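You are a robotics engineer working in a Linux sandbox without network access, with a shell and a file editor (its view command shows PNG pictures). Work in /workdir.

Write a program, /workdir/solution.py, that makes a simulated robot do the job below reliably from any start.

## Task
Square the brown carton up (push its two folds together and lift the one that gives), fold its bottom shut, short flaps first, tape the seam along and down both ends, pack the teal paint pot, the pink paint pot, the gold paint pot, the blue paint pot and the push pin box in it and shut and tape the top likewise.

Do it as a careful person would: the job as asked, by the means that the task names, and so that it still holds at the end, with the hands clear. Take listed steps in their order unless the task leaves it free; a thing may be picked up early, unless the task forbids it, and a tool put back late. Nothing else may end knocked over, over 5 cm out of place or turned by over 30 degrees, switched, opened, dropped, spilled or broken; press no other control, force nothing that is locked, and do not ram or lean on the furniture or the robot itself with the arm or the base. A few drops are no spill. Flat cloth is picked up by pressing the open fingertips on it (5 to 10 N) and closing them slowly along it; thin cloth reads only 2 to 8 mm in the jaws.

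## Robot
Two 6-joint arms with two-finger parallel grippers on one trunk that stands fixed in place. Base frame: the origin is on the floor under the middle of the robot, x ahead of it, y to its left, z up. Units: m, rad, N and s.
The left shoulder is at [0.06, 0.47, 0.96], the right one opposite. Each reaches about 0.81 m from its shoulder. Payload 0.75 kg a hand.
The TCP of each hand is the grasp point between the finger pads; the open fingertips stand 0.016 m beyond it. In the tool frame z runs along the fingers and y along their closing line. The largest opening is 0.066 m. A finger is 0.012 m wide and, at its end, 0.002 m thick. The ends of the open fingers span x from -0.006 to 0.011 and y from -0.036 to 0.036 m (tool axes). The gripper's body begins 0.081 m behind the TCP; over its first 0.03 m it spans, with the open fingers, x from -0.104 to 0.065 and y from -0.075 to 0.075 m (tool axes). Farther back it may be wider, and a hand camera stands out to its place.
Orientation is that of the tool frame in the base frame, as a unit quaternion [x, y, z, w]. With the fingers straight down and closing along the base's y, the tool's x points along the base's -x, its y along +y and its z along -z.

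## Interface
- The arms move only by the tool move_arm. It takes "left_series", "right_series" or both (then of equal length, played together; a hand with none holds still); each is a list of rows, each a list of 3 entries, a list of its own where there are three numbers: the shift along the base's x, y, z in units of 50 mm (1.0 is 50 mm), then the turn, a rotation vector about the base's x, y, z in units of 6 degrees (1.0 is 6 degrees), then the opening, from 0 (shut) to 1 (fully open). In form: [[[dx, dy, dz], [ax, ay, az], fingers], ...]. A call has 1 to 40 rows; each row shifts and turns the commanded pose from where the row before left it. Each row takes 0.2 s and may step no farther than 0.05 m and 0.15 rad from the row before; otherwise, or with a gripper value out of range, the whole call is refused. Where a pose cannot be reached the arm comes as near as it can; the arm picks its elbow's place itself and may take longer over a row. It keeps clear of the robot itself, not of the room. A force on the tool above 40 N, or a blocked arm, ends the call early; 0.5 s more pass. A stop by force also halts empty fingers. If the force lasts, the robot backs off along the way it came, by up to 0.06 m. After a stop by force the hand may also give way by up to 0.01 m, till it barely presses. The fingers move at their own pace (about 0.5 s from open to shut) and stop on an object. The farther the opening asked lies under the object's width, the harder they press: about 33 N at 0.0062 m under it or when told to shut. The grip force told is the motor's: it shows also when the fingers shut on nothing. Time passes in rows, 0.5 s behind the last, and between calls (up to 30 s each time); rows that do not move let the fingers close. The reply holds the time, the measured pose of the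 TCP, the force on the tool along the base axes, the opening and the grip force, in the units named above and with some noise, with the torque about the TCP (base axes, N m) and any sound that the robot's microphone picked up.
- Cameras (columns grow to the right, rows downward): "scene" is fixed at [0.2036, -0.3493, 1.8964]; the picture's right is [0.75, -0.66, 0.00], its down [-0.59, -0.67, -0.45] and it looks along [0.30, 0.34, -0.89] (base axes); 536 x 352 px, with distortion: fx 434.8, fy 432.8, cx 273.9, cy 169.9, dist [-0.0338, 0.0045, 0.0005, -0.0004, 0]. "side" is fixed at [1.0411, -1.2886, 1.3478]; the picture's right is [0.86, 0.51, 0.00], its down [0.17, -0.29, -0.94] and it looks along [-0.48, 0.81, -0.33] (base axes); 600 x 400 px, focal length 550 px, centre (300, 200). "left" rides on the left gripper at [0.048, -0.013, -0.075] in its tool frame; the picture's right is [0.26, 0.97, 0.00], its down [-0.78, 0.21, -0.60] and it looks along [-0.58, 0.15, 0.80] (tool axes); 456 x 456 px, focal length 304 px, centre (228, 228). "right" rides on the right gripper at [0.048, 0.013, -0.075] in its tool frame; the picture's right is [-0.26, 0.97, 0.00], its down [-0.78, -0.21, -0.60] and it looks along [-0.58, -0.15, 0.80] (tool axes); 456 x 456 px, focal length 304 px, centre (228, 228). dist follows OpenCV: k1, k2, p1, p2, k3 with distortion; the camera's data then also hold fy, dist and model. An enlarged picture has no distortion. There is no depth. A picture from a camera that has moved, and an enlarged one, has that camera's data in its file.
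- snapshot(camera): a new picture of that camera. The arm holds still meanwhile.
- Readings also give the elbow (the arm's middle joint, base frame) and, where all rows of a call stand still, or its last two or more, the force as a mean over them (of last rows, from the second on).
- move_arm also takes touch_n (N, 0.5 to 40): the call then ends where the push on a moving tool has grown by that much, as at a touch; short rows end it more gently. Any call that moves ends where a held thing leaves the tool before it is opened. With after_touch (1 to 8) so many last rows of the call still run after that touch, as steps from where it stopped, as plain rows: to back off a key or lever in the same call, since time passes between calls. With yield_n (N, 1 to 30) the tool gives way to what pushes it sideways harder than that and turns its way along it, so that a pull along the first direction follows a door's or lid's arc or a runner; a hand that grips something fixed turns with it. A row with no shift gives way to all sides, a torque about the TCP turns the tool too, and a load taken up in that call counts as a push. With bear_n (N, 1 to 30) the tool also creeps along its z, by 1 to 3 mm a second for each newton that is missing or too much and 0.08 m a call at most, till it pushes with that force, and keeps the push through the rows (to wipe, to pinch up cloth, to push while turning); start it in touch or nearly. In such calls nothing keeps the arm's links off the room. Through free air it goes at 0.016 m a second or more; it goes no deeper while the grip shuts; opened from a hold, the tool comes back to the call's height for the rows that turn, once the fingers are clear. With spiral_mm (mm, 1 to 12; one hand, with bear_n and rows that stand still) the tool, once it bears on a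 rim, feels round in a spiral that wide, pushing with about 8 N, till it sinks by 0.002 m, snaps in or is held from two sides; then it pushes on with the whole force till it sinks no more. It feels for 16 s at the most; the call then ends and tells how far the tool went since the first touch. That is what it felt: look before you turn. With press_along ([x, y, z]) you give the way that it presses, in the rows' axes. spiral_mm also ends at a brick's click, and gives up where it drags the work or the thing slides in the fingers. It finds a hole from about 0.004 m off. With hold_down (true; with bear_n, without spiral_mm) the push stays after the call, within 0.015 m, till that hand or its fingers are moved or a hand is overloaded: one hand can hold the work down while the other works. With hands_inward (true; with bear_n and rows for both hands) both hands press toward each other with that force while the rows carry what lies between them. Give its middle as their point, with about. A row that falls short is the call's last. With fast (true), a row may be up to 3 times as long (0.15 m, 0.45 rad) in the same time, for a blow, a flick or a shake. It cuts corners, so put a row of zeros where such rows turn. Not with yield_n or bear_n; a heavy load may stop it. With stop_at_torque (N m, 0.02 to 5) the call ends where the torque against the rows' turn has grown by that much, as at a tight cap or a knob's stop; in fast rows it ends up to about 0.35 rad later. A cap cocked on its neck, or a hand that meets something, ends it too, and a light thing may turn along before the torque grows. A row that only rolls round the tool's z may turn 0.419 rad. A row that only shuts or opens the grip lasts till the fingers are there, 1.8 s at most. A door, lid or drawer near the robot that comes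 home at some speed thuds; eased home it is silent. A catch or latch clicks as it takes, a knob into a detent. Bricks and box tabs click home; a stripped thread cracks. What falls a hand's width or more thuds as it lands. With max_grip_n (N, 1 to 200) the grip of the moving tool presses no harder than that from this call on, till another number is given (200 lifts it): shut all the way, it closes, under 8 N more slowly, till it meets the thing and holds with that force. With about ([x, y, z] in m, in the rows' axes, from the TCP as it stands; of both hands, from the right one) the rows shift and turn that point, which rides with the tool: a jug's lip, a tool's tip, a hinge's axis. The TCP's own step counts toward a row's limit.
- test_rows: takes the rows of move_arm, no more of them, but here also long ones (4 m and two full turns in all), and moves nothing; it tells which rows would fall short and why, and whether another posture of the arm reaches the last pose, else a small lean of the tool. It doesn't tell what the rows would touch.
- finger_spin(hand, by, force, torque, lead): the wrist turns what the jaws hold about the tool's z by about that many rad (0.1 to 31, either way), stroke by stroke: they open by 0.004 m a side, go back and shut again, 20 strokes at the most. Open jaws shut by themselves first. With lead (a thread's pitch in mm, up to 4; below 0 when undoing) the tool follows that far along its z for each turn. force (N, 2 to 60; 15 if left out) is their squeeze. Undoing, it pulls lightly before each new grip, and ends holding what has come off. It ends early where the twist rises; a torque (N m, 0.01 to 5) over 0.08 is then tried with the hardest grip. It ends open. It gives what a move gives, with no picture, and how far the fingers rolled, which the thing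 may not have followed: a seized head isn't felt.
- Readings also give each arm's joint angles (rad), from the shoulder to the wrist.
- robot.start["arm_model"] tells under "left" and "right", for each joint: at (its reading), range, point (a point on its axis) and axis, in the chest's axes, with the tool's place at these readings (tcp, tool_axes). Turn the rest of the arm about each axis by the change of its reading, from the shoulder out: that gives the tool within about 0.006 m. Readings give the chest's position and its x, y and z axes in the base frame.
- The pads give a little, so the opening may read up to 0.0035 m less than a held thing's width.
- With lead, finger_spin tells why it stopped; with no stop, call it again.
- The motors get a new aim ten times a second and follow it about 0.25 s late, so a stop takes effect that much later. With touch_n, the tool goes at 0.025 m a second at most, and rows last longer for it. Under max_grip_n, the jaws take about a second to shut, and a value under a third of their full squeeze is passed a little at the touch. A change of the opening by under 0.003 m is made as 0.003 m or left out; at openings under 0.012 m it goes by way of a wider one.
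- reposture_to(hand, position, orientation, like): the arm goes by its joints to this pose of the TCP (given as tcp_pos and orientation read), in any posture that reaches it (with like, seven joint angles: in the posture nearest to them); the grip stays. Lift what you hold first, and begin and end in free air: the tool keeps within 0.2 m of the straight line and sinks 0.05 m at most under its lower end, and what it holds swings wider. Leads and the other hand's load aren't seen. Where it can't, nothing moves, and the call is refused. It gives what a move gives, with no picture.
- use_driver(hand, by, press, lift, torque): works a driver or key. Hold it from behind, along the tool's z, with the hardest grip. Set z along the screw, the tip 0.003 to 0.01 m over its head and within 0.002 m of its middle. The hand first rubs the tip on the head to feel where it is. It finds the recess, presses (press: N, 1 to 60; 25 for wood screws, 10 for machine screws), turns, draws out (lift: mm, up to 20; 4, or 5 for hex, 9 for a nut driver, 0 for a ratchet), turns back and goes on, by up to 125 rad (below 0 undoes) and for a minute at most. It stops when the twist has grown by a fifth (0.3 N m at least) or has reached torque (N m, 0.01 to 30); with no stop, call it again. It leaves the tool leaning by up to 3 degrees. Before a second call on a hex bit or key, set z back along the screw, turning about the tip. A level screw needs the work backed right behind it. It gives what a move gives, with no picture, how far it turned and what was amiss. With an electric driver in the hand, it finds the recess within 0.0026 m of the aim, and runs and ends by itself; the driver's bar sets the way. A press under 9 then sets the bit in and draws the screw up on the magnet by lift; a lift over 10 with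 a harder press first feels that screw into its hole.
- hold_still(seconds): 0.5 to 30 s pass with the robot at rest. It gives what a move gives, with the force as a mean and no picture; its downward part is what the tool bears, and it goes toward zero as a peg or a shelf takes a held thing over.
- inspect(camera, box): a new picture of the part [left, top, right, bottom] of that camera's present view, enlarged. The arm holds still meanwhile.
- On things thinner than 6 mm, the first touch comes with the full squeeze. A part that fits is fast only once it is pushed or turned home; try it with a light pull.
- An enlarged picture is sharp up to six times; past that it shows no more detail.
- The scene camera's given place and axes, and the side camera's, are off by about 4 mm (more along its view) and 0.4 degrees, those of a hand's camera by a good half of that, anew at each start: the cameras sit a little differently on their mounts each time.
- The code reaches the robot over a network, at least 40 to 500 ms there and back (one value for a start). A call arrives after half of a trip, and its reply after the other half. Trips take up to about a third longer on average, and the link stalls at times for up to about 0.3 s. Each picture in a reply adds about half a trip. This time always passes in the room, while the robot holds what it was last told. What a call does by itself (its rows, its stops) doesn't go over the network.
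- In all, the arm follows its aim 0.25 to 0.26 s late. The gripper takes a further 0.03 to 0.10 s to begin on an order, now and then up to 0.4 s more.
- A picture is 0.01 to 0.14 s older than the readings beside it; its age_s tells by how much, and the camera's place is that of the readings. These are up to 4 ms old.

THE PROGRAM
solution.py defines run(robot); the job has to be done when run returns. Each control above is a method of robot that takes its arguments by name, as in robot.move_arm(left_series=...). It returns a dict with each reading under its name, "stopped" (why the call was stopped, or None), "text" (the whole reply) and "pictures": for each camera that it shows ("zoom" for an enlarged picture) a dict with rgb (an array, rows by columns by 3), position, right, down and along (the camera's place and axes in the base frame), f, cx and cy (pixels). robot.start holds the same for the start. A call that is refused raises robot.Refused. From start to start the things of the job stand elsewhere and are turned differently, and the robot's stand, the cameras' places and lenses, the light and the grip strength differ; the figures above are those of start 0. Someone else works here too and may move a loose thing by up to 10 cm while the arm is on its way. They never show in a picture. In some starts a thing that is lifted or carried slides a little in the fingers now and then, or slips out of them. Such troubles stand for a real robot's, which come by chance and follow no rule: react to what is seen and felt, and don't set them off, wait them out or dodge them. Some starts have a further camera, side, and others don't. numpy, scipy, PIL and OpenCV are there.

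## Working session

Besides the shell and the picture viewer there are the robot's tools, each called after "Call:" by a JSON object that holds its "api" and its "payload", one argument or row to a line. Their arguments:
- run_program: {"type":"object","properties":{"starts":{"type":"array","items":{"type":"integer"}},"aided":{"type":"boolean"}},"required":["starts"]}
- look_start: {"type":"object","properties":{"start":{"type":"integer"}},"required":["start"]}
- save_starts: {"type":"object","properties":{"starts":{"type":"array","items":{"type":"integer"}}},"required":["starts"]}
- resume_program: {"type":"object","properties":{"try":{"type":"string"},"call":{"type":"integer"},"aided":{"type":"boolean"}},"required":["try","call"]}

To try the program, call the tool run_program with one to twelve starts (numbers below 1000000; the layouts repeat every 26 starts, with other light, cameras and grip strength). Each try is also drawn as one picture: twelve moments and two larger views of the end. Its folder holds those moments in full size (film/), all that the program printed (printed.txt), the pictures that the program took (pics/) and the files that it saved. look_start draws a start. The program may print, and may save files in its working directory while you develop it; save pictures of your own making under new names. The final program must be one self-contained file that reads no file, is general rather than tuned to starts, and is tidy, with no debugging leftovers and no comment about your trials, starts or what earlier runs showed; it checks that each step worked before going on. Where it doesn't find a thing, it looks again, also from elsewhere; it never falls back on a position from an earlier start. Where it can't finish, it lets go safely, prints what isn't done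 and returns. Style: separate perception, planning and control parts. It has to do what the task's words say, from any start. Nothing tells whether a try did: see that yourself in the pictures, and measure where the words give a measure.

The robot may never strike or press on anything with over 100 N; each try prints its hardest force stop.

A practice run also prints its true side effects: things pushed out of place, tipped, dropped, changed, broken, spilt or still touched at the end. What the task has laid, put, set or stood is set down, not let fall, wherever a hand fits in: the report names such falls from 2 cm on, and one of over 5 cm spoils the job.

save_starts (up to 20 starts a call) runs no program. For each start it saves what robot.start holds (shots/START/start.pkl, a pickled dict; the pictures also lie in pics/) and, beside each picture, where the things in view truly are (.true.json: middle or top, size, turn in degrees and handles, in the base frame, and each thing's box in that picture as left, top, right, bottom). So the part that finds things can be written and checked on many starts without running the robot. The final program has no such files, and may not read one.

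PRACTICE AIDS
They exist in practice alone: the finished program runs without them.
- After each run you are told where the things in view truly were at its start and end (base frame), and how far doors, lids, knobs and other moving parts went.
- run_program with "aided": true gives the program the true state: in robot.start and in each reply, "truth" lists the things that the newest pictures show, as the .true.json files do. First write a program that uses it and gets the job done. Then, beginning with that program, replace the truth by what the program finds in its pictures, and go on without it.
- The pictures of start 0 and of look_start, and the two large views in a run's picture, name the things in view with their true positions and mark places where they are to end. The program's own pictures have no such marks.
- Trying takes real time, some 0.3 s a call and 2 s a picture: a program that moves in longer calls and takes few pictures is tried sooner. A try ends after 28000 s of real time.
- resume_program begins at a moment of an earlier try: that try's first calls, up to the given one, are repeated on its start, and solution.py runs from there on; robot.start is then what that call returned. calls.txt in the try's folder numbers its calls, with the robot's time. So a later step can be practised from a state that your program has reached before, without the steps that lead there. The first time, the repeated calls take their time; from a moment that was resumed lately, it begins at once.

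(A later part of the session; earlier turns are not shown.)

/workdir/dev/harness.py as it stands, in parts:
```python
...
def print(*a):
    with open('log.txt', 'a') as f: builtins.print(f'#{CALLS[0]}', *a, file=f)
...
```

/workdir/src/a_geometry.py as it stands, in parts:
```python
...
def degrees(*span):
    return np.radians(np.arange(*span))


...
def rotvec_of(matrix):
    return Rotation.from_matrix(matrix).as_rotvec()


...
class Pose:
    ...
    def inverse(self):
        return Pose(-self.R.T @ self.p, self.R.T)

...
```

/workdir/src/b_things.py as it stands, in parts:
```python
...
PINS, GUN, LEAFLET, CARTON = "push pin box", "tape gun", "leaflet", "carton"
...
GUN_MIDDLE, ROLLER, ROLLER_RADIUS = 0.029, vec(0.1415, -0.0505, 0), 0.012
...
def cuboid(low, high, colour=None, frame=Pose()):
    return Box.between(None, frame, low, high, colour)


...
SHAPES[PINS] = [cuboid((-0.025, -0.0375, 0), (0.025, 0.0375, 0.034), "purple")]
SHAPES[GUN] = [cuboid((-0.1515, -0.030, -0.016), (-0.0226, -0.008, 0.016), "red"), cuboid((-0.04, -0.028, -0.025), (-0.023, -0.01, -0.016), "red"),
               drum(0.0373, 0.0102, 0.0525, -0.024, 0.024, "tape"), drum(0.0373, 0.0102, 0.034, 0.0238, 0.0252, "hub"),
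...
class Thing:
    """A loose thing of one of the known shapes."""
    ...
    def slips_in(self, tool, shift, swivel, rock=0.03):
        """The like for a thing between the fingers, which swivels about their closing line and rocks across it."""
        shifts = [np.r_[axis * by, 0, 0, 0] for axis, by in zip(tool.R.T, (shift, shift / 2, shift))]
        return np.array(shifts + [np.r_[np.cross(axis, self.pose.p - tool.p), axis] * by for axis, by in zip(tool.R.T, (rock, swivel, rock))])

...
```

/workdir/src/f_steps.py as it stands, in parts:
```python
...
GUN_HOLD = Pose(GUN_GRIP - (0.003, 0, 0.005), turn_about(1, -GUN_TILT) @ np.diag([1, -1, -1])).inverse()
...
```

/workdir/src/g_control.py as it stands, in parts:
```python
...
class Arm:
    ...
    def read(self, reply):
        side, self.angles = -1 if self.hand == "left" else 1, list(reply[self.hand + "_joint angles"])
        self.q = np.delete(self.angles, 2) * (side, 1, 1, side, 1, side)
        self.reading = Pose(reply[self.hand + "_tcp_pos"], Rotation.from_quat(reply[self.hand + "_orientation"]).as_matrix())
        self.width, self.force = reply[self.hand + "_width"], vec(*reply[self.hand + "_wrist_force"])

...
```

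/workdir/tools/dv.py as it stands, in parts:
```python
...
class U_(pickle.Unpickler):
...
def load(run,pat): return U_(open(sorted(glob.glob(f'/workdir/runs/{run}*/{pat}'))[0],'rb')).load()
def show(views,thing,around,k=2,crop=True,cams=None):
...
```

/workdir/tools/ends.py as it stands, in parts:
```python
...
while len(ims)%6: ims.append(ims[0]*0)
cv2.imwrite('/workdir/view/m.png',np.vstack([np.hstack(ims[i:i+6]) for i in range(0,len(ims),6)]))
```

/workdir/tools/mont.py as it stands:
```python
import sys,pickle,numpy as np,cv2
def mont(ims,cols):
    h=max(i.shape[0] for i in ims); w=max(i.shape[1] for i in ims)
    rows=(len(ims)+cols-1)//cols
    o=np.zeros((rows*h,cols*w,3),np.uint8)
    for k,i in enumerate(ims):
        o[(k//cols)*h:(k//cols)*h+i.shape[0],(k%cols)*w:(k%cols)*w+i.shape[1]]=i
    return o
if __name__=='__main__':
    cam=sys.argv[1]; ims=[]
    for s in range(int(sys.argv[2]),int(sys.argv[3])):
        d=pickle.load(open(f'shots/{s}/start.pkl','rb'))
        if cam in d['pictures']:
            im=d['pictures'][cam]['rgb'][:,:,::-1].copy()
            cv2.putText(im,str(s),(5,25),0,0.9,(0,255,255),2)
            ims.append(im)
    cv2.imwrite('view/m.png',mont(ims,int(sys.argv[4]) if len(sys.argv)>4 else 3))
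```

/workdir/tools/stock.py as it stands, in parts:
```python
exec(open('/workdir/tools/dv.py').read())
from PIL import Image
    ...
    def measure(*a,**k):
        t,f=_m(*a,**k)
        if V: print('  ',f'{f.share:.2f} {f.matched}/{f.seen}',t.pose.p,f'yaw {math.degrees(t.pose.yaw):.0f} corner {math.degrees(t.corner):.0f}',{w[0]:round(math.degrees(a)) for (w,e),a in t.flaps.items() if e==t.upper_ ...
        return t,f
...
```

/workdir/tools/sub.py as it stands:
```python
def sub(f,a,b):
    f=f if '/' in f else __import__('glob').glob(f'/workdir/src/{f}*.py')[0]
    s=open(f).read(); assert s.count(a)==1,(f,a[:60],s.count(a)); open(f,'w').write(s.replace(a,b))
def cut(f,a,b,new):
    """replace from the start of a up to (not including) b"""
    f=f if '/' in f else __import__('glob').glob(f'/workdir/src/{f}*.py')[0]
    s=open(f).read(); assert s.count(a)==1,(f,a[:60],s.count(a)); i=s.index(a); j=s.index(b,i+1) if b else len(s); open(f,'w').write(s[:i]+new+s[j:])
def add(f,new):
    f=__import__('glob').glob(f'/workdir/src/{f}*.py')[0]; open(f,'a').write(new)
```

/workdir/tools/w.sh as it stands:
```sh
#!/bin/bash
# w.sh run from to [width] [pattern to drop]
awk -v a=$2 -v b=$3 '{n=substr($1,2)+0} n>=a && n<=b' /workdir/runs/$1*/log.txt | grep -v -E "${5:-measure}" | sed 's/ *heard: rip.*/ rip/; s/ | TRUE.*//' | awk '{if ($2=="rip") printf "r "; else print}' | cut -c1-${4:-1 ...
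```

Call:
{"api": "resume_program", "payload": {
  "try": "131_start30",
  "call": 257,
  "aided": true
}}

```text
start 30: the program ran to its end; ended at 645 s after 111 calls; force stops 0; side effects: kit gun is still touched; picture: runs/135_start30/film.png
truly, at the start (base frame, m): brown carton middle [0.463, 0.092, 0.742], turned -93.0 degrees; teal paint pot middle [0.59, 0.215, 0.76], turned -79.0 degrees; brown carton inside top [0.421, 0.095, 0.818], turned -93.0 degrees; pink paint pot middle [0.61, 0.322, 0.76], turned -102.0 degrees; gold paint pot middle [0.499, -0.312, 0.76], turned -84.0 degrees; blue paint pot middle [0.743, -0.344, 0.76], turned -105.0 degrees; push pin box middle [0.463, 0.29, 0.757], turned -90.0 degrees; brown carton back bottom flap middle [0.369, -0.053, 0.751], turned to 0.0 degrees (shut 90.0, open 0.0); brown carton back wall middle [0.455, -0.057, 0.751], turned to 178.0 degrees (shut 90.0, open 0.0); brown carton back top flap middle [0.542, -0.062, 0.751], turned to 0.0 degrees (shut 90.0, open 0.0); brown carton left bottom flap middle [0.382, 0.127, 0.748], turned to 0.0 degrees (shut 90.0, open 0.0); brown carton front bottom flap middle [0.377, 0.097, 0.742], turned to 0.0 degrees (shut 90.0, open 0.0); brown carton left wall middle [0.464, 0.123, 0.748], turned to 2.0 degrees (shut 90.0, open 0.0); brown carton front top flap middle [0.549, 0.088, 0.742], turned to 0.0 degrees (shut 90.0, open 0.0); brown carton left top flap middle [0.547, 0.118, 0.748], turned to 0.0 degrees (shut 90.0, open 0.0)
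truly, at the end (base frame, m): brown carton middle [0.394, -0.124, 0.864], turned -28.0 degrees; teal paint pot middle [0.333, 0.354, 0.76], turned -80.0 degrees; brown carton inside top [0.43, -0.056, 0.906], turned -28.0 degrees; pink paint pot middle [0.61, 0.322, 0.76], turned -102.0 degrees; gold paint pot middle [0.499, -0.312, 0.76], turned -84.0 degrees; blue paint pot middle [0.743, -0.344, 0.76], turned -105.0 degrees; push pin box middle [0.457, 0.403, 0.757], turned -55.0 degrees; brown carton back bottom flap middle [0.453, -0.025, 0.912], turned to 90.3 degrees (shut 90.0, open 0.0); red tape gun middle [0.206, 0.052, 1.066], turned -45.0 degrees; brown carton back wall middle [0.471, 0.009, 0.864], turned to 92.5 degrees (shut 90.0, open 0.0); brown carton right bottom flap middle [0.494, -0.088, 0.908], turned to 90.0 degrees (shut 90.0, open 0.0); brown carton left bottom flap middle [0.371, -0.027, 0.908], turned to 90.0 degrees (shut 90.0, open 0.0); brown carton front bottom flap middle [0.412, -0.09, 0.912], turned to 90.2 degrees (shut 90.0, open 0.0); brown carton right wall middle [0.527, -0.107, 0.864], turned to 87.5 degrees (shut 90.0, open 0.0); brown carton left wall middle [0.338, -0.008, 0.864], turned to 87.5 degrees (shut 90.0, open 0.0); brown carton back top flap middle [0.471, 0.008, 0.778], turned to 1.0 degrees (shut 90.0, open 0.0)
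truly, parts that move: brown carton back bottom flap turns from 90 (shut) to 0 (open) degrees: 0 at the start, -3.7 to 90.3 on the way, 90.3 at the end; brown carton back wall turns from 90 (shut) to 0 (open) degrees: 178 at the start, 45 to 178 on the way, 92.5 at the end; brown carton back top flap turns from 90 (shut) to 0 (open) degrees: 0 at the start, -1 to 1.5 on the way, 1 at the end; brown carton left bottom flap turns from 90 (shut) to 0 (open) degrees: 0 at the start, -0.8 to 137.1 on the way, 90 at the end; brown carton front bottom flap turns from 90 (shut) to 0 (open) degrees: 0 at the start, -2.2 to 90.3 on the way, 90.2 at the end; brown carton left wall turns from 90 (shut) to 0 (open) degrees: 2 at the start, 2 to 135 on the way, 87.5 at the end; brown carton front top flap turns from 90 (shut) to 0 (open) degrees: 0 at the start, 0 to 4.1 on the way, 1.5 at the end; brown carton left top flap turns from 90 (shut) to 0 (open) degrees: 0 at the start, -1.3 to 0 on the way, -1.1 at the end
```

```bash
cd /workdir && cat > tools/g5.py <<'E'
exec(open('/workdir/tools/dv.py').read())
ims=[]
for run in ('134','135'):
    F=sorted(glob.glob(f'runs/{run}*/g_*.pkl'))
    for f in [F[0],F[2],F[6],F[9],F[10]]:
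        v,s,more,tool,hold,true,around,w=U_(open(f,'rb')).load()
        im=show([v],Thing(GUN,true),[],1,False)[0]; im=np.clip(im*1.5,0,255).astype('uint8')
        cv2.putText(im,f[-8:-4]+' '+str(np.degrees(rotvec_of((true.inverse()@tool).R@np.diag([1.,-1,-1]))).round(1)),(5,20),0,.6,(0,255,255),1)
        ims.append(im)
cv2.imwrite('view/m.png',np.vstack([np.hstack(ims[:5]),np.hstack(ims[5:])]))
E
python3 tools/g5.py; grep -h snap runs/13[45]*/log.txt | cut -c1-110
```

```text
#316 snap | hold -56.1 -16.5 -15.8 rot 9.9 -40.7 -3.5 EST -55.0 -18.0 -19.0 rot 0.0 -42.0 0.0
#332 snap | hold -55.5 -16.8 -16.4 rot 6.6 -40.9 -6.4 EST -54.4 -18.2 -17.4 rot 2.3 -39.8 -0.2
#338 snap | hold -57.3 -17.1 -16.5 rot 6.6 -40.5 -6.2 EST -54.1 -32.8 -17.5 rot 2.3 -39.8 -0.2
#343 snap | hold -56.8 -15.7 -17.5 rot 9.6 -39.2 -5.7 EST -54.5 -18.1 -17.3 rot 1.3 -37.9 -3.1
#347 snap | hold -57.6 -16.6 -16.7 rot 5.6 -39.8 -4.4 EST -58.4 -17.9 -17.4 rot 1.3 -37.9 -3.1
#353 snap | hold -56.5 -17.5 -16.9 rot 5.1 -39.7 -3.9 EST -58.4 -17.9 -17.4 rot 1.3 -37.9 -3.1
#365 snap | hold -57.5 -16.3 -16.5 rot 6.1 -38.4 -3.6 EST -59.2 -18.0 -18.9 rot 2.7 -38.4 -2.1
#375 snap | hold -57.8 -17.4 -18.8 rot 7.8 -38.0 -3.4 EST -57.8 -18.1 -18.9 rot 2.7 -38.4 -2.1
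#379 snap | hold -59.6 -18.3 -19.4 rot 5.4 -38.3 -3.1 EST -54.5 -18.4 -17.3 rot 4.0 -37.7 4.6
#385 snap | hold -59.2 -17.2 -19.4 rot 6.2 -38.2 -2.3 EST -59.7 -19.4 -18.1 rot 4.9 -37.7 3.9
#391 snap | hold -59.0 -18.1 -19.8 rot 4.2 -38.0 -5.4 EST -65.7 -21.9 -18.2 rot 4.9 -37.7 3.9
#282 snap | hold -61.1 -21.5 -23.4 rot 4.1 -41.7 -1.4 EST -55.0 -18.0 -19.0 rot 0.0 -42.0 0.0
#299 snap | hold -62.5 -20.5 -24.6 rot 5.9 -40.7 -6.0 EST -56.7 -17.4 -18.9 rot 1.1 -39.6 -0.3
#304 snap | hold -62.2 -20.8 -24.4 rot 5.5 -40.3 -8.0 EST -56.1 -38.6 -19.0 rot 1.1 -39.6 -0.3
#309 snap | hold -61.5 -19.5 -26.0 rot 9.3 -38.7 -5.4 EST -56.8 -17.2 -18.7 rot 0.1 -37.6 -3.2
#313 snap | hold -63.3 -20.9 -24.5 rot 5.1 -38.3 -2.9 EST -60.5 -17.1 -18.7 rot 0.1 -37.6 -3.2
#319 snap | hold -63.4 -20.8 -24.9 rot 8.5 -37.5 -4.2 EST -60.5 -17.1 -18.7 rot 0.1 -37.6 -3.2
#330 snap | hold -62.1 -21.9 -24.0 rot 4.1 -36.6 -1.7 EST -61.1 -17.8 -21.0 rot 2.2 -37.5 -2.7
#340 snap | hold -63.2 -18.4 -23.9 rot 8.6 -35.8 -3.2 EST -59.7 -17.8 -21.0 rot 2.2 -37.5 -2.7
#344 snap | hold -66.2 -18.0 -22.8 rot 5.5 -36.4 1.3 EST -56.9 -17.9 -18.7 rot 2.8 -37.5 4.5
#350 snap | hold -66.2 -17.5 -22.7 rot 4.6 -35.2 2.7 EST -61.4 -18.7 -21.3 rot 3.8 -36.9 2.4
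#353 snap | hold -65.7 -17.6 -23.9 rot 4.0 -34.2 2.6 EST -60.8 -18.4 -21.3 rot 3.8 -36.9 2.4
#355 snap | hold -65.7 -17.6 -23.9 rot 4.0 -34.2 2.6 EST -60.8 -18.4 -21.3 rot 3.8 -36.9 2.4
#361 snap | hold -65.9 -18.4 -23.1 rot 1.6 -31.8 4.3 EST -61.6 -18.9 -23.0 rot 4.2 -34.0 2.3
#364 snap | hold -68.1 -18.8 -22.6 rot -4.6 -26.9 5.7 EST -60.0 -18.2 -23.0 rot 4.2 -34.0 2.3
#366     heard: snap 
```

View /workdir/view/m.png

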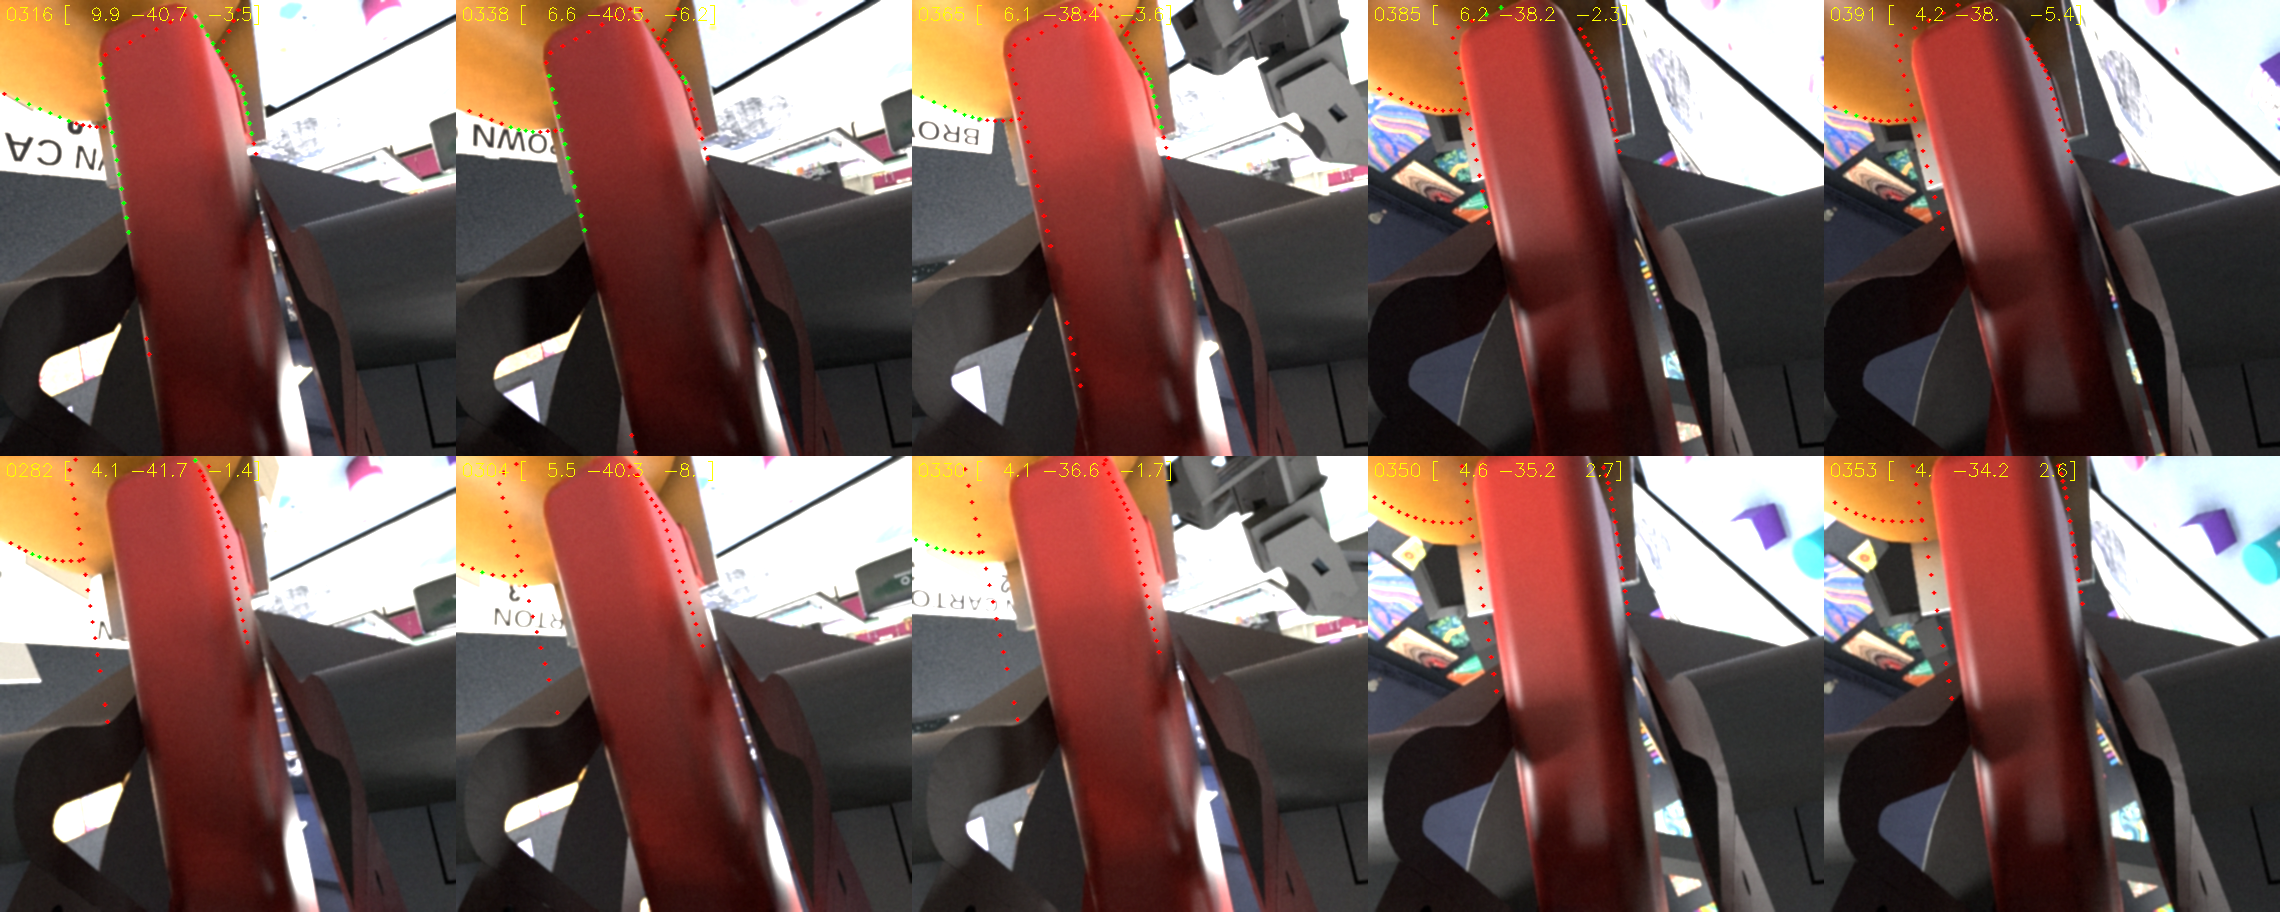

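```bash
cd /workdir && cat > tools/g6.py <<'E'
exec(open('/workdir/tools/dv.py').read())
def rot(h): return np.degrees(rotvec_of(h.inverse().R@np.diag([1.,-1,-1])))
ims=[]
SH,SW,RO=[float(x) for x in sys.argv[1:4]]
for run in sys.argv[4:]:
    F=sorted(glob.glob(f'runs/{run}*/g_*.pkl')); H=GUN_HOLD; H0=None
    for i,f in enumerate(F):
        v,s,more,tool,hold,true,around,w=U_(open(f,'rb')).load()
        v.wobble=0
        g=Thing(GUN,tool@H); t0=time.time()
        g,fit=measure([v],g,[],g.slips_in(tool,SH*(3 if i==0 else 1),SW,RO))
        H=tool.inverse()@g.pose; T=tool.inverse()@true
        if H0 is None: H0,T0=H,T
        est=H@H0.inverse()@T0
        print(f[-8:-4],f'{fit.share:.2f}/{fit.seen}',(H.inverse().p*1e3).round(0),rot(H).round(1),'| true',rot(T).round(1),'| roller err (gun axes)',(T.R.T@(est(ROLLER)-T(ROLLER))*1e3).round(0),'moved',(T.R.T@(T0(ROLLER)-T(ROLLER))*1e3).round(0))
        if i in (0,2,6,9,10): ims.append(np.clip(show([v],g,[],1,False)[0]*1.3,0,255).astype('uint8'))
cv2.imwrite('view/m.png',np.vstack([np.hstack(ims[:5]),np.hstack(ims[5:10])]))
E
OMP_NUM_THREADS=1 python3 tools/g6.py .0015 .06 .08 134 135
```

```text
0316 0.74/53 [-55. -17. -21.] [  2.2 -42.4  -0.5] | true [  9.9 -40.7  -3.5] | roller err (gun axes) [-0.  0. -0.] moved [0. 0. 0.]
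0332 0.73/52 [-55. -17. -21.] [  2.2 -42.7  -3.4] | true [  6.6 -40.9  -6.4] | roller err (gun axes) [-0. -3.  1.] moved [ -2. -13.   0.]
0338 0.78/51 [-55. -17. -21.] [  2.4 -42.4  -4.1] | true [  6.6 -40.5  -6.2] | roller err (gun axes) [-1. -1.  1.] moved [ -3. -12.  -1.]
0343 0.71/51 [-56. -17. -21.] [  2.9 -41.5  -2.1] | true [  9.6 -39.2  -5.7] | roller err (gun axes) [-1. -2. -3.] moved [-1. -6. -8.]
0347 0.69/51 [-56. -17. -21.] [  3.  -41.1  -2.3] | true [  5.6 -39.8  -4.4] | roller err (gun axes) [-2. -2.  3.] moved [-2. -7. -3.]
0353 0.68/50 [-56. -17. -21.] [  3.  -40.9  -2.3] | true [  5.1 -39.7  -3.9] | roller err (gun axes) [-0. -2.  4.] moved [-1. -6. -3.]
0365 0.67/49 [-56. -17. -22.] [  3.  -40.3  -1.7] | true [  6.1 -38.4  -3.6] | roller err (gun axes) [-1. -1.  2.] moved [-2. -3. -7.]
0375 0.68/47 [-56. -17. -22.] [  2.9 -40.1  -1.8] | true [  7.8 -38.   -3.4] | roller err (gun axes) [-1.  0. -2.] moved [ -1.  -2. -11.]
0379 0.66/41 [-56. -17. -22.] [  3.  -39.7  -1.8] | true [  5.4 -38.3  -3.1] | roller err (gun axes) [-3. -2.  1.] moved [ -3.  -4. -10.]
0385 0.62/40 [-56. -17. -22.] [  3.3 -39.5  -1.4] | true [  6.2 -38.2  -2.3] | roller err (gun axes) [-2.  1.  1.] moved [ -2.   0. -10.]
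0391 0.63/43 [-56. -17. -22.] [  1.8 -39.7  -4.1] | true [  4.2 -38.   -5.4] | roller err (gun axes) [-2. -1. -1.] moved [ -5. -12. -12.]
0282 0.75/52 [-56. -18. -21.] [  2.3 -41.8  -0.1] | true [  4.1 -41.7  -1.4] | roller err (gun axes) [ 0. -0. -0.] moved [0. 0. 0.]
0299 0.67/52 [-55. -18. -21.] [  2.9 -41.7  -3. ] | true [  5.9 -40.7  -6. ] | roller err (gun axes) [-2. -4. -5.] moved [ -3. -13.  -7.]
0304 0.65/52 [-55. -17. -21.] [  3.2 -40.9  -5.1] | true [  5.5 -40.3  -8. ] | roller err (gun axes) [-2. -5. -3.] moved [ -4. -20.  -9.]
0309 0.68/50 [-56. -17. -21.] [  3.4 -39.3  -1.4] | true [  9.3 -38.7  -5.4] | roller err (gun axes) [-1. -5. -6.] moved [ -1.  -6. -17.]
0313 0.68/50 [-56. -17. -21.] [  3.2 -38.3  -0.9] | true [  5.1 -38.3  -2.9] | roller err (gun axes) [-2. -3. -0.] moved [ -2.  -3. -14.]
0319 0.62/50 [-56. -17. -21.] [  3.1 -37.8  -0.9] | true [  8.5 -37.5  -4.2] | roller err (gun axes) [-2. -4. -4.] moved [ -2.  -4. -19.]
0330 0.71/48 [-57. -17. -21.] [  2.9 -36.7   0. ] | true [  4.1 -36.6  -1.7] | roller err (gun axes) [-0. -3.  0.] moved [  0.  -1. -19.]
0340 0.74/46 [-57. -17. -21.] [  2.9 -36.3   0.1] | true [  8.6 -35.8  -3.2] | roller err (gun axes) [-1. -2. -4.] moved [ -1.   2. -23.]
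0344 0.56/45 [-58. -17. -22.] [  3.9 -35.3   3.1] | true [  5.5 -36.4   1.3] | roller err (gun axes) [-4.  1.  6.] moved [ -2.  15. -18.]
0350 0.50/42 [-58. -17. -22.] [  3.5 -34.5   4. ] | true [  4.6 -35.2   2.7] | roller err (gun axes) [-3.  3.  5.] moved [ -2.  19. -21.]
0353 0.56/41 [-58. -17. -22.] [  2.9 -33.9   4.3] | true [  4.  -34.2   2.6] | roller err (gun axes) [-3.  1.  2.] moved [ -2.  18. -26.]
0355 0.55/42 [-58. -18. -22.] [  2.6 -33.7   4.3] | true [  4.  -34.2   2.6] | roller err (gun axes) [-3.  1.  3.] moved [ -2.  18. -26.]
0361 0.55/38 [-58. -18. -22.] [  1.2 -32.9   5.1] | true [  1.6 -31.8   4.3] | roller err (gun axes) [-2.  3. -1.] moved [ -2.  20. -33.]
0364 0.75/32 [-58. -17. -22.] [  1.2 -33.6   5.4] | true [ -4.6 -26.9   5.7] | roller err (gun axes) [ -3.   2. -17.] moved [ -6.  17. -47.]
```

View /workdir/view/m.png

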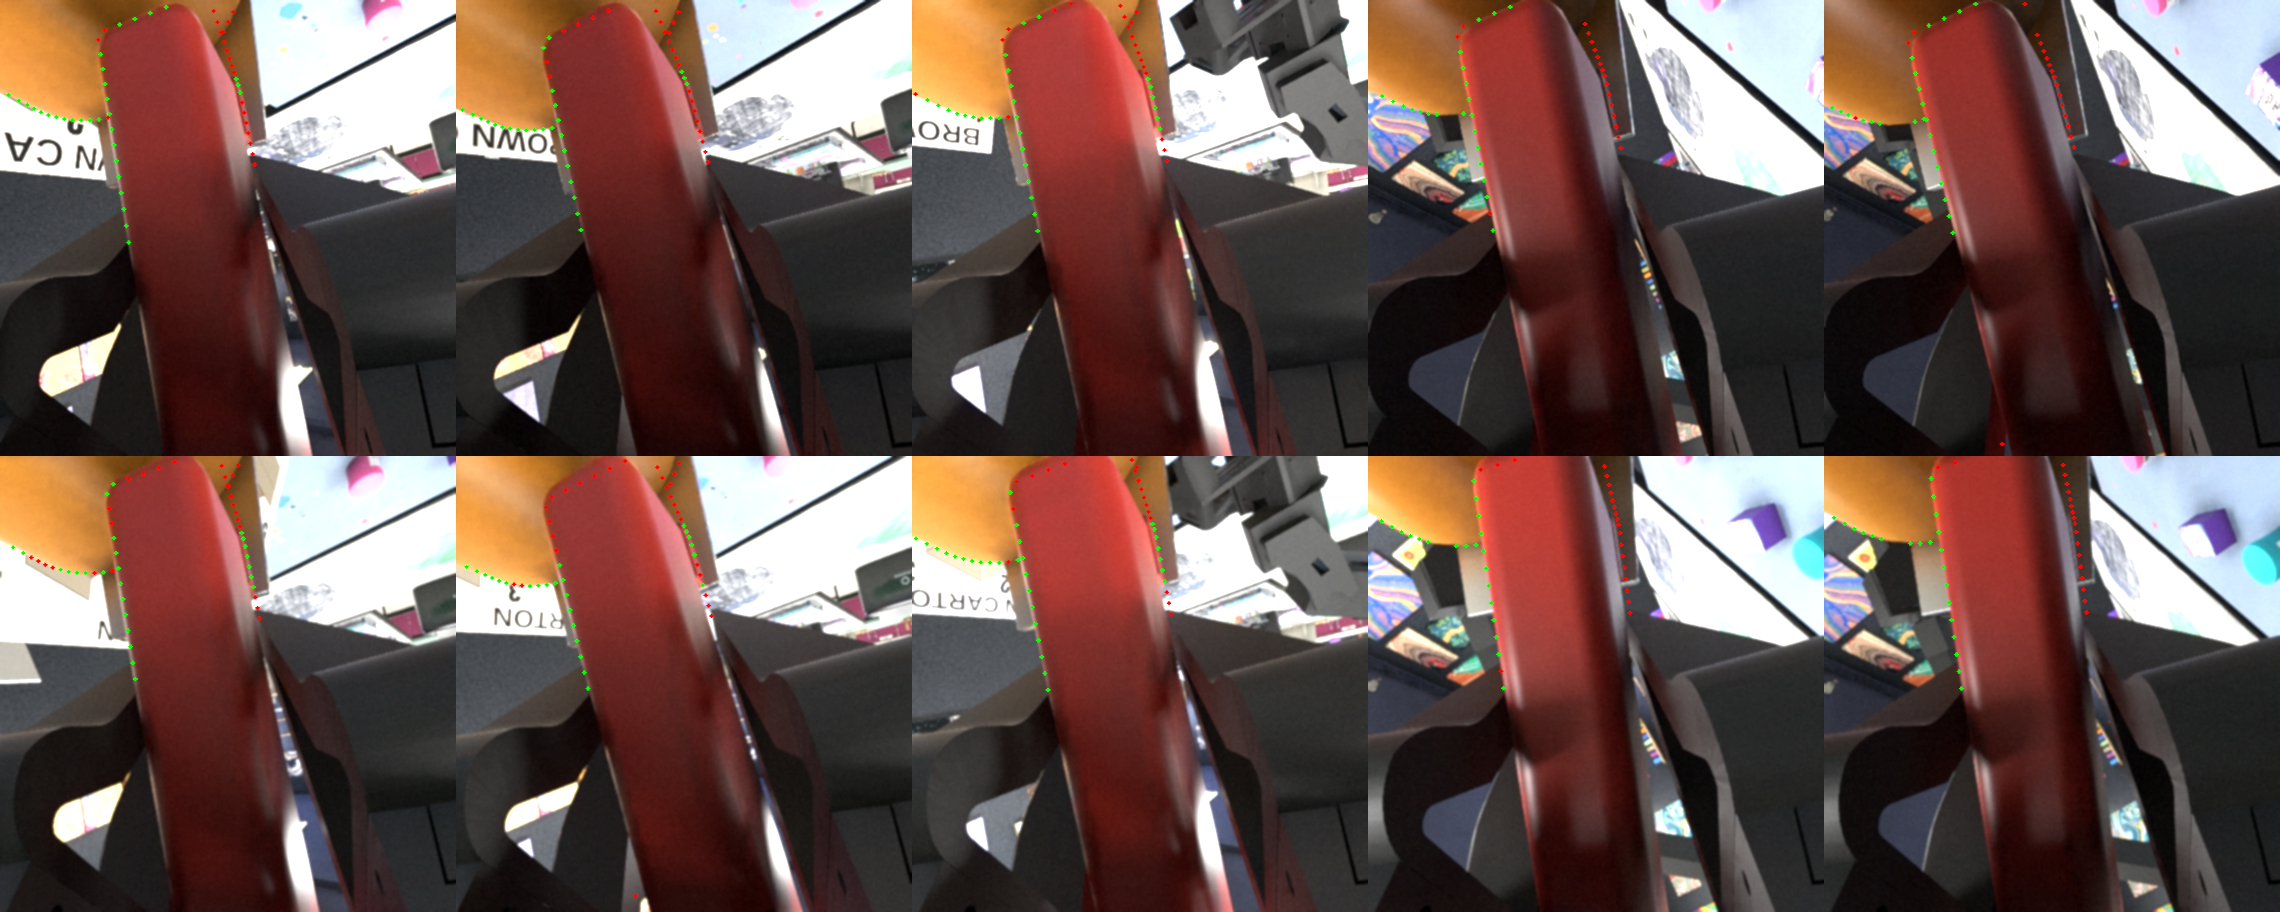

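```bash
cd /workdir && cat > tools/g7.py <<'E'
exec(open('/workdir/tools/dv.py').read())
SH,SW,RO=[float(x) for x in sys.argv[1:4]]
for run in sys.argv[4:]:
    F=sorted(glob.glob(f'runs/{run}*/g_*.pkl')); H=GUN_HOLD; A=B=GUN_HOLD
    for i,f in enumerate(F):
        v,s,more,tool,hold,true,around,w=U_(open(f,'rb')).load()
        v.wobble=0
        g=Thing(GUN,tool@H)
        g,fit=measure([v],g,[],g.slips_in(tool,.0015*(3 if i==0 else 1),.06,.08))
        N=tool.inverse()@g.pose; T=tool.inverse()@true
        A=N@H.inverse()@A; B=N@H.inverse()@B; H=N
        def outside(h,views):
            g=Thing(GUN,tool@h); g,fit=measure(views,g,around,g.slips_in(tool,SH,SW,RO)); return tool.inverse()@g.pose,fit
        err=lambda h:(T.R.T@(h(ROLLER)-T(ROLLER))*1e3).round(0)
        own=err(H); txt=''
        if more: A,fit=outside(A,more+[s]); B=A; txt=f'LEFT {fit.share:.2f}'
        C,fit=outside(A,[s])
        print(f[-8:-4],'own only',own,'tracked',err(A),'+scene',err(C),f'{fit.share:.2f}',txt,'| old',err(hold))
E
OMP_NUM_THREADS=1 python3 tools/g7.py .005 .03 .025 134 135
```

```text
0316 own only [-0. -2. -5.] tracked [ 1. -1. -2.] +scene [ 3. -1. -2.] 0.72 LEFT 0.62 | old [-1. -0. -7.]
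0332 own only [-0. -5. -4.] tracked [ 1. -4. -1.] +scene [ 1. -5.  1.] 0.77  | old [ -4. -15.   0.]
0338 own only [-2. -3. -4.] tracked [ 0. -2. -1.] +scene [ 1. -3.  2.] 0.50  | old [-5. -0.  0.]
0343 own only [-1. -4. -8.] tracked [ 1. -3. -5.] +scene [ 1. -3. -1.] 0.59  | old [-3.  0.  0.]
0347 own only [-2. -4. -2.] tracked [-0. -3.  1.] +scene [-0. -6.  5.] 0.61  | old [0. 0. 5.]
0353 own only [-1. -4. -1.] tracked [ 1. -4.  5.] +scene [ 1. -4.  5.] 0.68 LEFT 0.70 | old [1. 1. 5.]
0365 own only [-1. -3. -3.] tracked [ 1. -3.  2.] +scene [ 1. -2.  4.] 0.46  | old [ 1. -1.  0.]
0375 own only [-1. -2. -7.] tracked [ 1. -2. -1.] +scene [ 1. -1.  1.] 0.24  | old [ 0.  0. -4.]
0379 own only [-3. -4. -4.] tracked [-1. -4.  2.] +scene [ 1. -4.  3.] 0.57  | old [-10. -24.  -4.]
0385 own only [-2. -1. -4.] tracked [-0. -1.  2.] +scene [ 1. -1.  4.] 0.65  | old [ -3. -17.  -3.]
0391 own only [-2. -3. -6.] tracked [-0. -4.  0.] +scene [ 0. -2.  2.] 0.57  | old [ -0. -28.  -4.]
0282 own only [-6. -6. -4.] tracked [-5. -5.  0.] +scene [-5. -5.  1.] 0.69 LEFT 0.58 | old [-6. -4. -8.]
0299 own only [ -8. -10.  -9.] tracked [-7. -9. -5.] +scene [ -7. -10.  -7.] 0.48  | old [ -9. -18.  -6.]
0304 own only [ -8. -11.  -7.] tracked [ -7. -10.  -3.] +scene [ -8. -12.  -5.] 0.68  | old [-9. -4. -5.]
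0309 own only [ -7. -10. -11.] tracked [ -6. -10.  -6.] +scene [-6. -9. -5.] 0.68  | old [-5. -2. -8.]
0313 own only [-8. -9. -5.] tracked [-7. -8.  0.] +scene [-7. -6. -1.] 0.80  | old [-2.  1. -5.]
0319 own only [ -8. -10.  -8.] tracked [-3. -8. -7.] +scene [-3. -8. -6.] 0.68 LEFT 0.76 | old [ -2.   0. -10.]
0330 own only [-6. -9. -4.] tracked [-1. -7. -3.] +scene [-1. -7. -1.] 0.69  | old [ 0.  1. -7.]
0340 own only [-7. -8. -8.] tracked [-2. -6. -7.] +scene [ -2.  -5. -10.] 1.00  | old [ -2.   3. -11.]
0344 own only [-10.  -6.   1.] tracked [-5. -4.  3.] +scene [-5. -1. -4.] 0.59  | old [-10.  -8. -11.]
0350 own only [-9. -4.  0.] tracked [-4. -2.  2.] +scene [-5.  1. -2.] 0.69  | old [-4.  3. -8.]
0353 own only [-9. -5. -2.] tracked [-4. -3. -1.] +scene [-4. -1. -2.] 0.77  | old [ -4.   2. -12.]
0355 own only [-8. -5. -2.] tracked [-4. -3. -0.] +scene [-4. -0. -3.] 0.78  | old [ -4.   2. -12.]
0361 own only [-8. -3. -5.] tracked [-3. -1. -4.] +scene [-3.  1. -1.] 0.75  | old [-3.  6. -6.]
0364 own only [ -9.  -5. -20.] tracked [ -4.  -3. -19.] +scene [ -6.  -3. -15.] 0.17  | old [ -6.   5. -19.]
```

```bash
cd /workdir && cp -r src old/src_131 && PYTHONPATH=tools python3 - <<'E'
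from sub import *
sub('b','cuboid((-0.1515, -0.030, -0.016), (-0.0226, -0.008, 0.016), "red")','cuboid((-0.151, -0.029, -0.0147), (-0.023, -0.009, 0.0147), "red")')
E
OMP_NUM_THREADS=1 python3 tools/g6.py .0015 .06 .08 134 135 | cut -c1-135
```

```text
0316 0.68/62 [-56. -18. -21.] [  3.5 -42.3  -1.3] | true [  9.9 -40.7  -3.5] | roller err (gun axes) [-0.  0.  0.] moved [0. 0. 0.]
0332 0.65/63 [-56. -18. -21.] [  3.8 -42.6  -4.4] | true [  6.6 -40.9  -6.4] | roller err (gun axes) [ 0. -3.  1.] moved [ -2. -13.   0
0338 0.66/62 [-56. -18. -21.] [  3.9 -42.4  -5. ] | true [  6.6 -40.5  -6.2] | roller err (gun axes) [-1. -1.  0.] moved [ -3. -12.  -1
0343 0.64/59 [-57. -18. -21.] [  4.6 -41.5  -3.1] | true [  9.6 -39.2  -5.7] | roller err (gun axes) [-1. -2. -4.] moved [-1. -6. -8.]
0347 0.64/58 [-57. -18. -21.] [  4.8 -41.2  -3.2] | true [  5.6 -39.8  -4.4] | roller err (gun axes) [-2. -2.  3.] moved [-2. -7. -3.]
0353 0.62/58 [-57. -18. -21.] [  4.7 -40.9  -3.3] | true [  5.1 -39.7  -3.9] | roller err (gun axes) [-0. -2.  3.] moved [-1. -6. -3.]
0365 0.65/57 [-57. -18. -21.] [  4.8 -40.4  -2.8] | true [  6.1 -38.4  -3.6] | roller err (gun axes) [-1. -0.  1.] moved [-2. -3. -7.]
0375 0.67/57 [-57. -18. -21.] [  4.7 -40.4  -2.9] | true [  7.8 -38.   -3.4] | roller err (gun axes) [-0.  1. -3.] moved [ -1.  -2. -11
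0379 0.56/50 [-58. -18. -22.] [  4.7 -40.   -2.9] | true [  5.4 -38.3  -3.1] | roller err (gun axes) [-2. -1. -1.] moved [ -3.  -4. -10
0385 0.55/51 [-58. -17. -22.] [  4.9 -39.8  -2.5] | true [  6.2 -38.2  -2.3] | roller err (gun axes) [-1.  2. -0.] moved [ -2.   0. -10
0391 0.55/49 [-58. -17. -22.] [  3.4 -40.2  -5.3] | true [  4.2 -38.   -5.4] | roller err (gun axes) [-1. -0. -3.] moved [ -5. -12. -12
0282 0.61/54 [-56. -18. -21.] [  3.1 -41.6  -0.8] | true [  4.1 -41.7  -1.4] | roller err (gun axes) [ 0. -0.  0.] moved [0. 0. 0.]
0299 0.53/62 [-56. -18. -21.] [  3.9 -41.4  -3.5] | true [  5.9 -40.7  -6. ] | roller err (gun axes) [-2. -5. -5.] moved [ -3. -13.  -7
0304 0.49/63 [-56. -18. -21.] [  4.6 -40.7  -5.4] | true [  5.5 -40.3  -8. ] | roller err (gun axes) [-2. -6. -3.] moved [ -4. -20.  -9
0309 0.53/59 [-56. -18. -21.] [  4.8 -39.2  -1.6] | true [  9.3 -38.7  -5.4] | roller err (gun axes) [-1. -6. -7.] moved [ -1.  -6. -17
0313 0.61/59 [-57. -18. -21.] [  4.9 -38.2  -1.1] | true [  5.1 -38.3  -2.9] | roller err (gun axes) [-2. -4. -1.] moved [ -2.  -3. -14
0319 0.56/57 [-57. -18. -21.] [  4.9 -37.6  -1.1] | true [  8.5 -37.5  -4.2] | roller err (gun axes) [-2. -6. -4.] moved [ -2.  -4. -19
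0330 0.74/57 [-57. -18. -21.] [  5.  -36.5  -0.1] | true [  4.1 -36.6  -1.7] | roller err (gun axes) [-1. -6.  0.] moved [  0.  -1. -19
0340 0.73/56 [-57. -18. -21.] [  5.  -35.9  -0.1] | true [  8.6 -35.8  -3.2] | roller err (gun axes) [-2. -4. -3.] moved [ -1.   2. -23
0344 0.48/54 [-57. -18. -22.] [  6.1 -34.7   2.9] | true [  5.5 -36.4   1.3] | roller err (gun axes) [-5. -2.  7.] moved [ -2.  15. -18
0350 0.43/51 [-58. -18. -22.] [  5.6 -34.    3.7] | true [  4.6 -35.2   2.7] | roller err (gun axes) [-4.  0.  6.] moved [ -2.  19. -21
0353 0.56/45 [-58. -18. -22.] [  4.8 -33.1   4. ] | true [  4.  -34.2   2.6] | roller err (gun axes) [-4. -1.  4.] moved [ -2.  18. -26
0355 0.55/44 [-58. -18. -22.] [  4.6 -32.8   4. ] | true [  4.  -34.2   2.6] | roller err (gun axes) [-4. -1.  5.] moved [ -2.  18. -26
0361 0.81/42 [-59. -18. -22.] [  2.9 -32.1   4.8] | true [  1.6 -31.8   4.3] | roller err (gun axes) [-2.  2.  1.] moved [ -2.  20. -33
0364 0.77/44 [-59. -18. -22.] [  2.2 -31.6   7.2] | true [ -4.6 -26.9   5.7] | roller err (gun axes) [ -5.  -6. -10.] moved [ -6.  17. 
```

View /workdir/view/m.png

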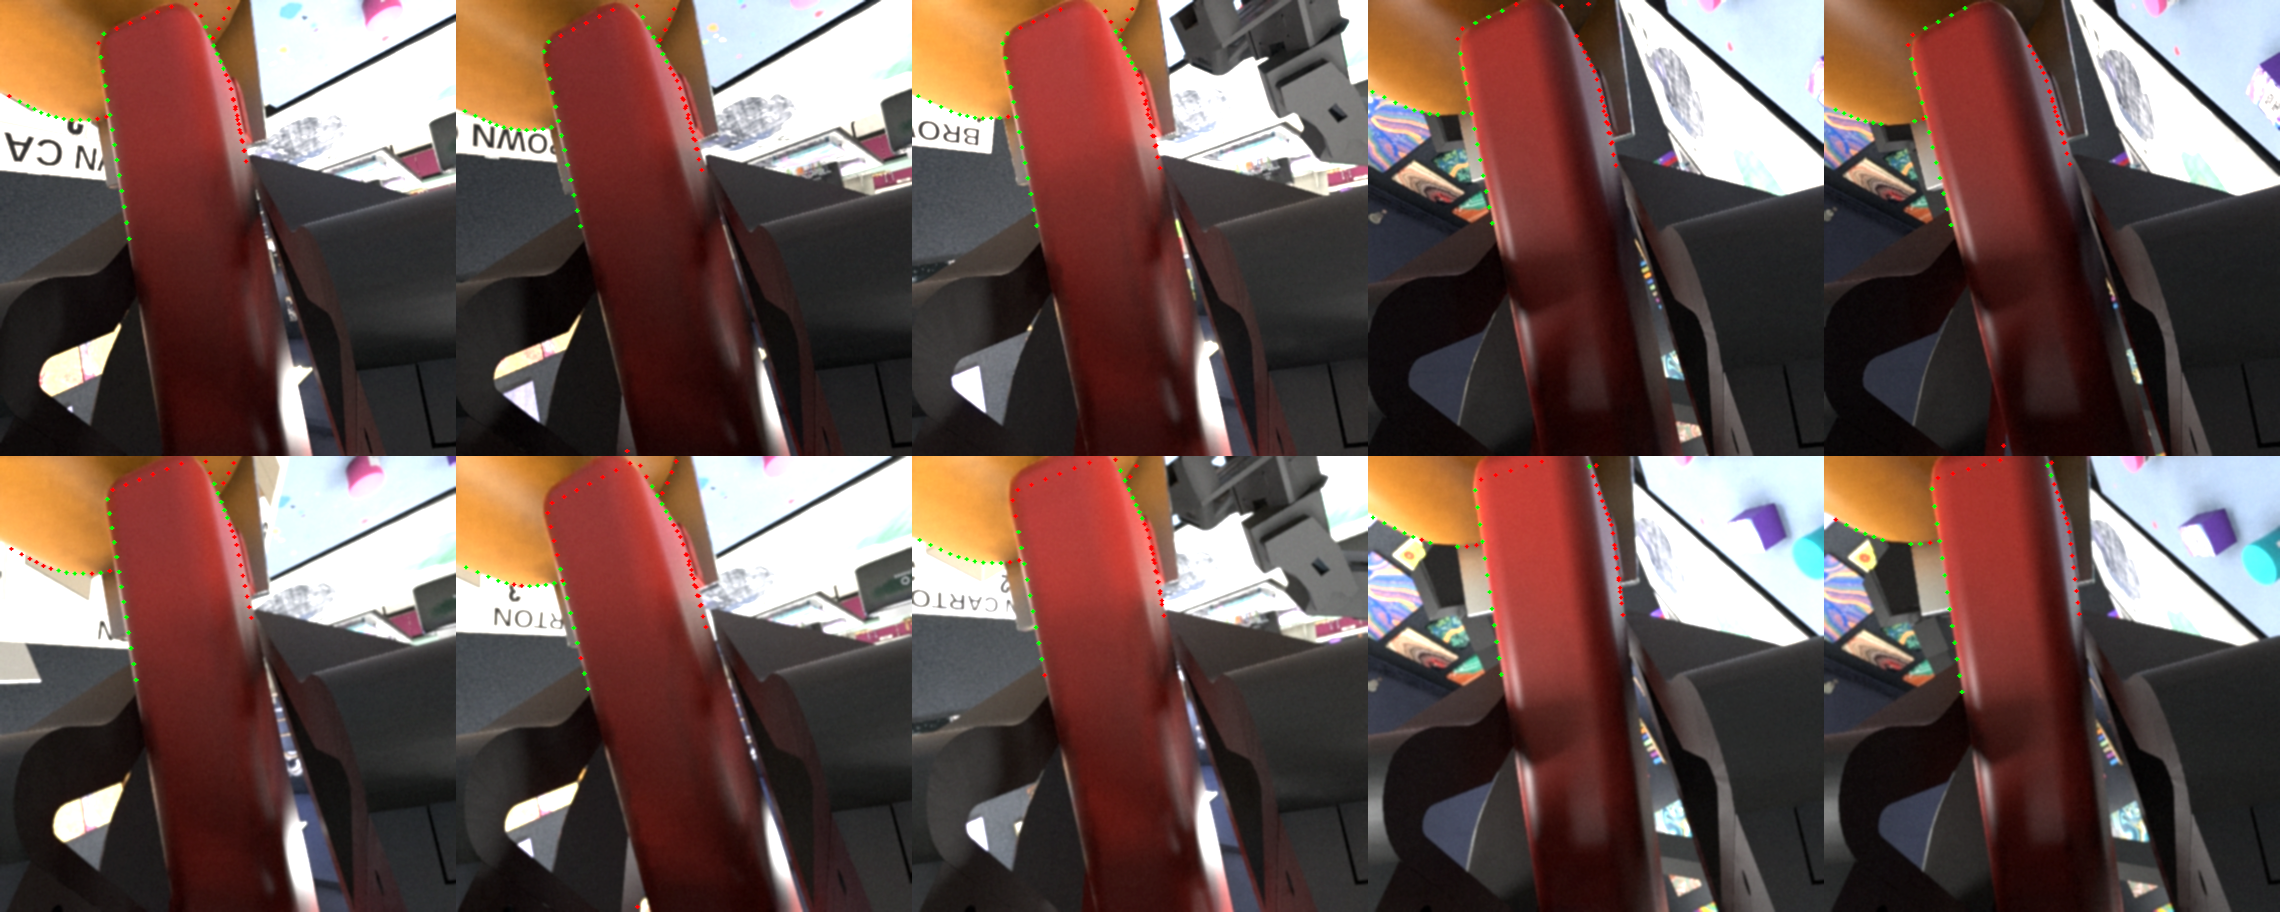

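```bash
cd /workdir && cp old/src_131/b_things.py src/ && tools/w.sh 131_start33 369 470 150 'measure|redness|drive' | head -30; tools/w.sh 131_start33 1008 1085 150 'measure|redness|drive' | head -30
```

```text
#369      tape -121 1 -22 19 | T -112 -4 4 psi -76 C 426 -49 -28 sw 0.2/0.6 grip 14/13
#369 trouble with taping the seam: the gun sticks
#369 > back_off 
#373      tape -125 0 6 19 | T -120 -4 25 psi -72 C 428 -49 -27 sw 0.0/0.3 grip 17/13
#373 > put_back right
#374     heard: snap 
#376 gun seen None | hold -61.9 -20.3 -27.2 rot 3.3 -41.0 -1.5 EST -56.6 -18.8 -21.8 rot 1.8 -39.5 -2.0
#385 > take_stock 
#388 stock EST corner 88.6 bB=88 fT=1 fB=-19 lB=88 rB=88 front 391.3 -117.5 863.5 yaw -27.6
#389 > clamp 
#399      span 3.2 TRUE bB=90 fB=90 fT=1 lB=90 lW=89 rB=90 rW=89 [0.393, -0.115, 0.864] 90
#400      span 3.2 TRUE bB=90 fB=90 fT=1 lB=90 lW=89 rB=90 rW=89 [0.385, -0.111, 0.864] 90
#405 > press_shut left
#416 > press_shut right
#449 > take_gun 
#470 gun taken 19.2 | hold -61.1 -17.8 -27.6 rot 9.4 -40.5 -3.4 EST -55.0 -18.0 -19.0 rot 0.0 -42.0 0.0
#470 > tape_stroke 
#1008      tape -121 -1 -20 19 | T 118 9 4 psi -75 C 428 -55 148 sw 0.0/0.5 grip -8/12
#1008 trouble with taping the seam: the gun sticks
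#1008 > back_off 
#1012      tape -124 -4 10 19 | T 122 9 26 psi -71 C 426 -53 149 sw 0.1/0.1 grip -10/10
#1012 > put_back right
#1013     heard: snap 
#1015 gun seen None | hold -61.4 -20.4 -27.7 rot 3.0 -41.4 -1.4 EST -56.3 -18.8 -21.5 rot 2.2 -39.4 -1.7
#1024 > take_stock 
#1027 stock EST corner 88.6 bT=88 bB=90 fT=-18 fB=90 lT=88 lB=91 rT=88 rB=90 front 384.8 -119.4 789.2 yaw 148.3
#1028 > press_shut left
#1039 > press_shut right
#1063 > take_gun 
#1083 gun taken 19.2 | hold -60.5 -21.6 -25.5 rot 0.7 -42.0 -0.1 EST -55.0 -18.0 -19.0 rot 0.0 -42.0 0.0
#1083 > tape_stroke 
```

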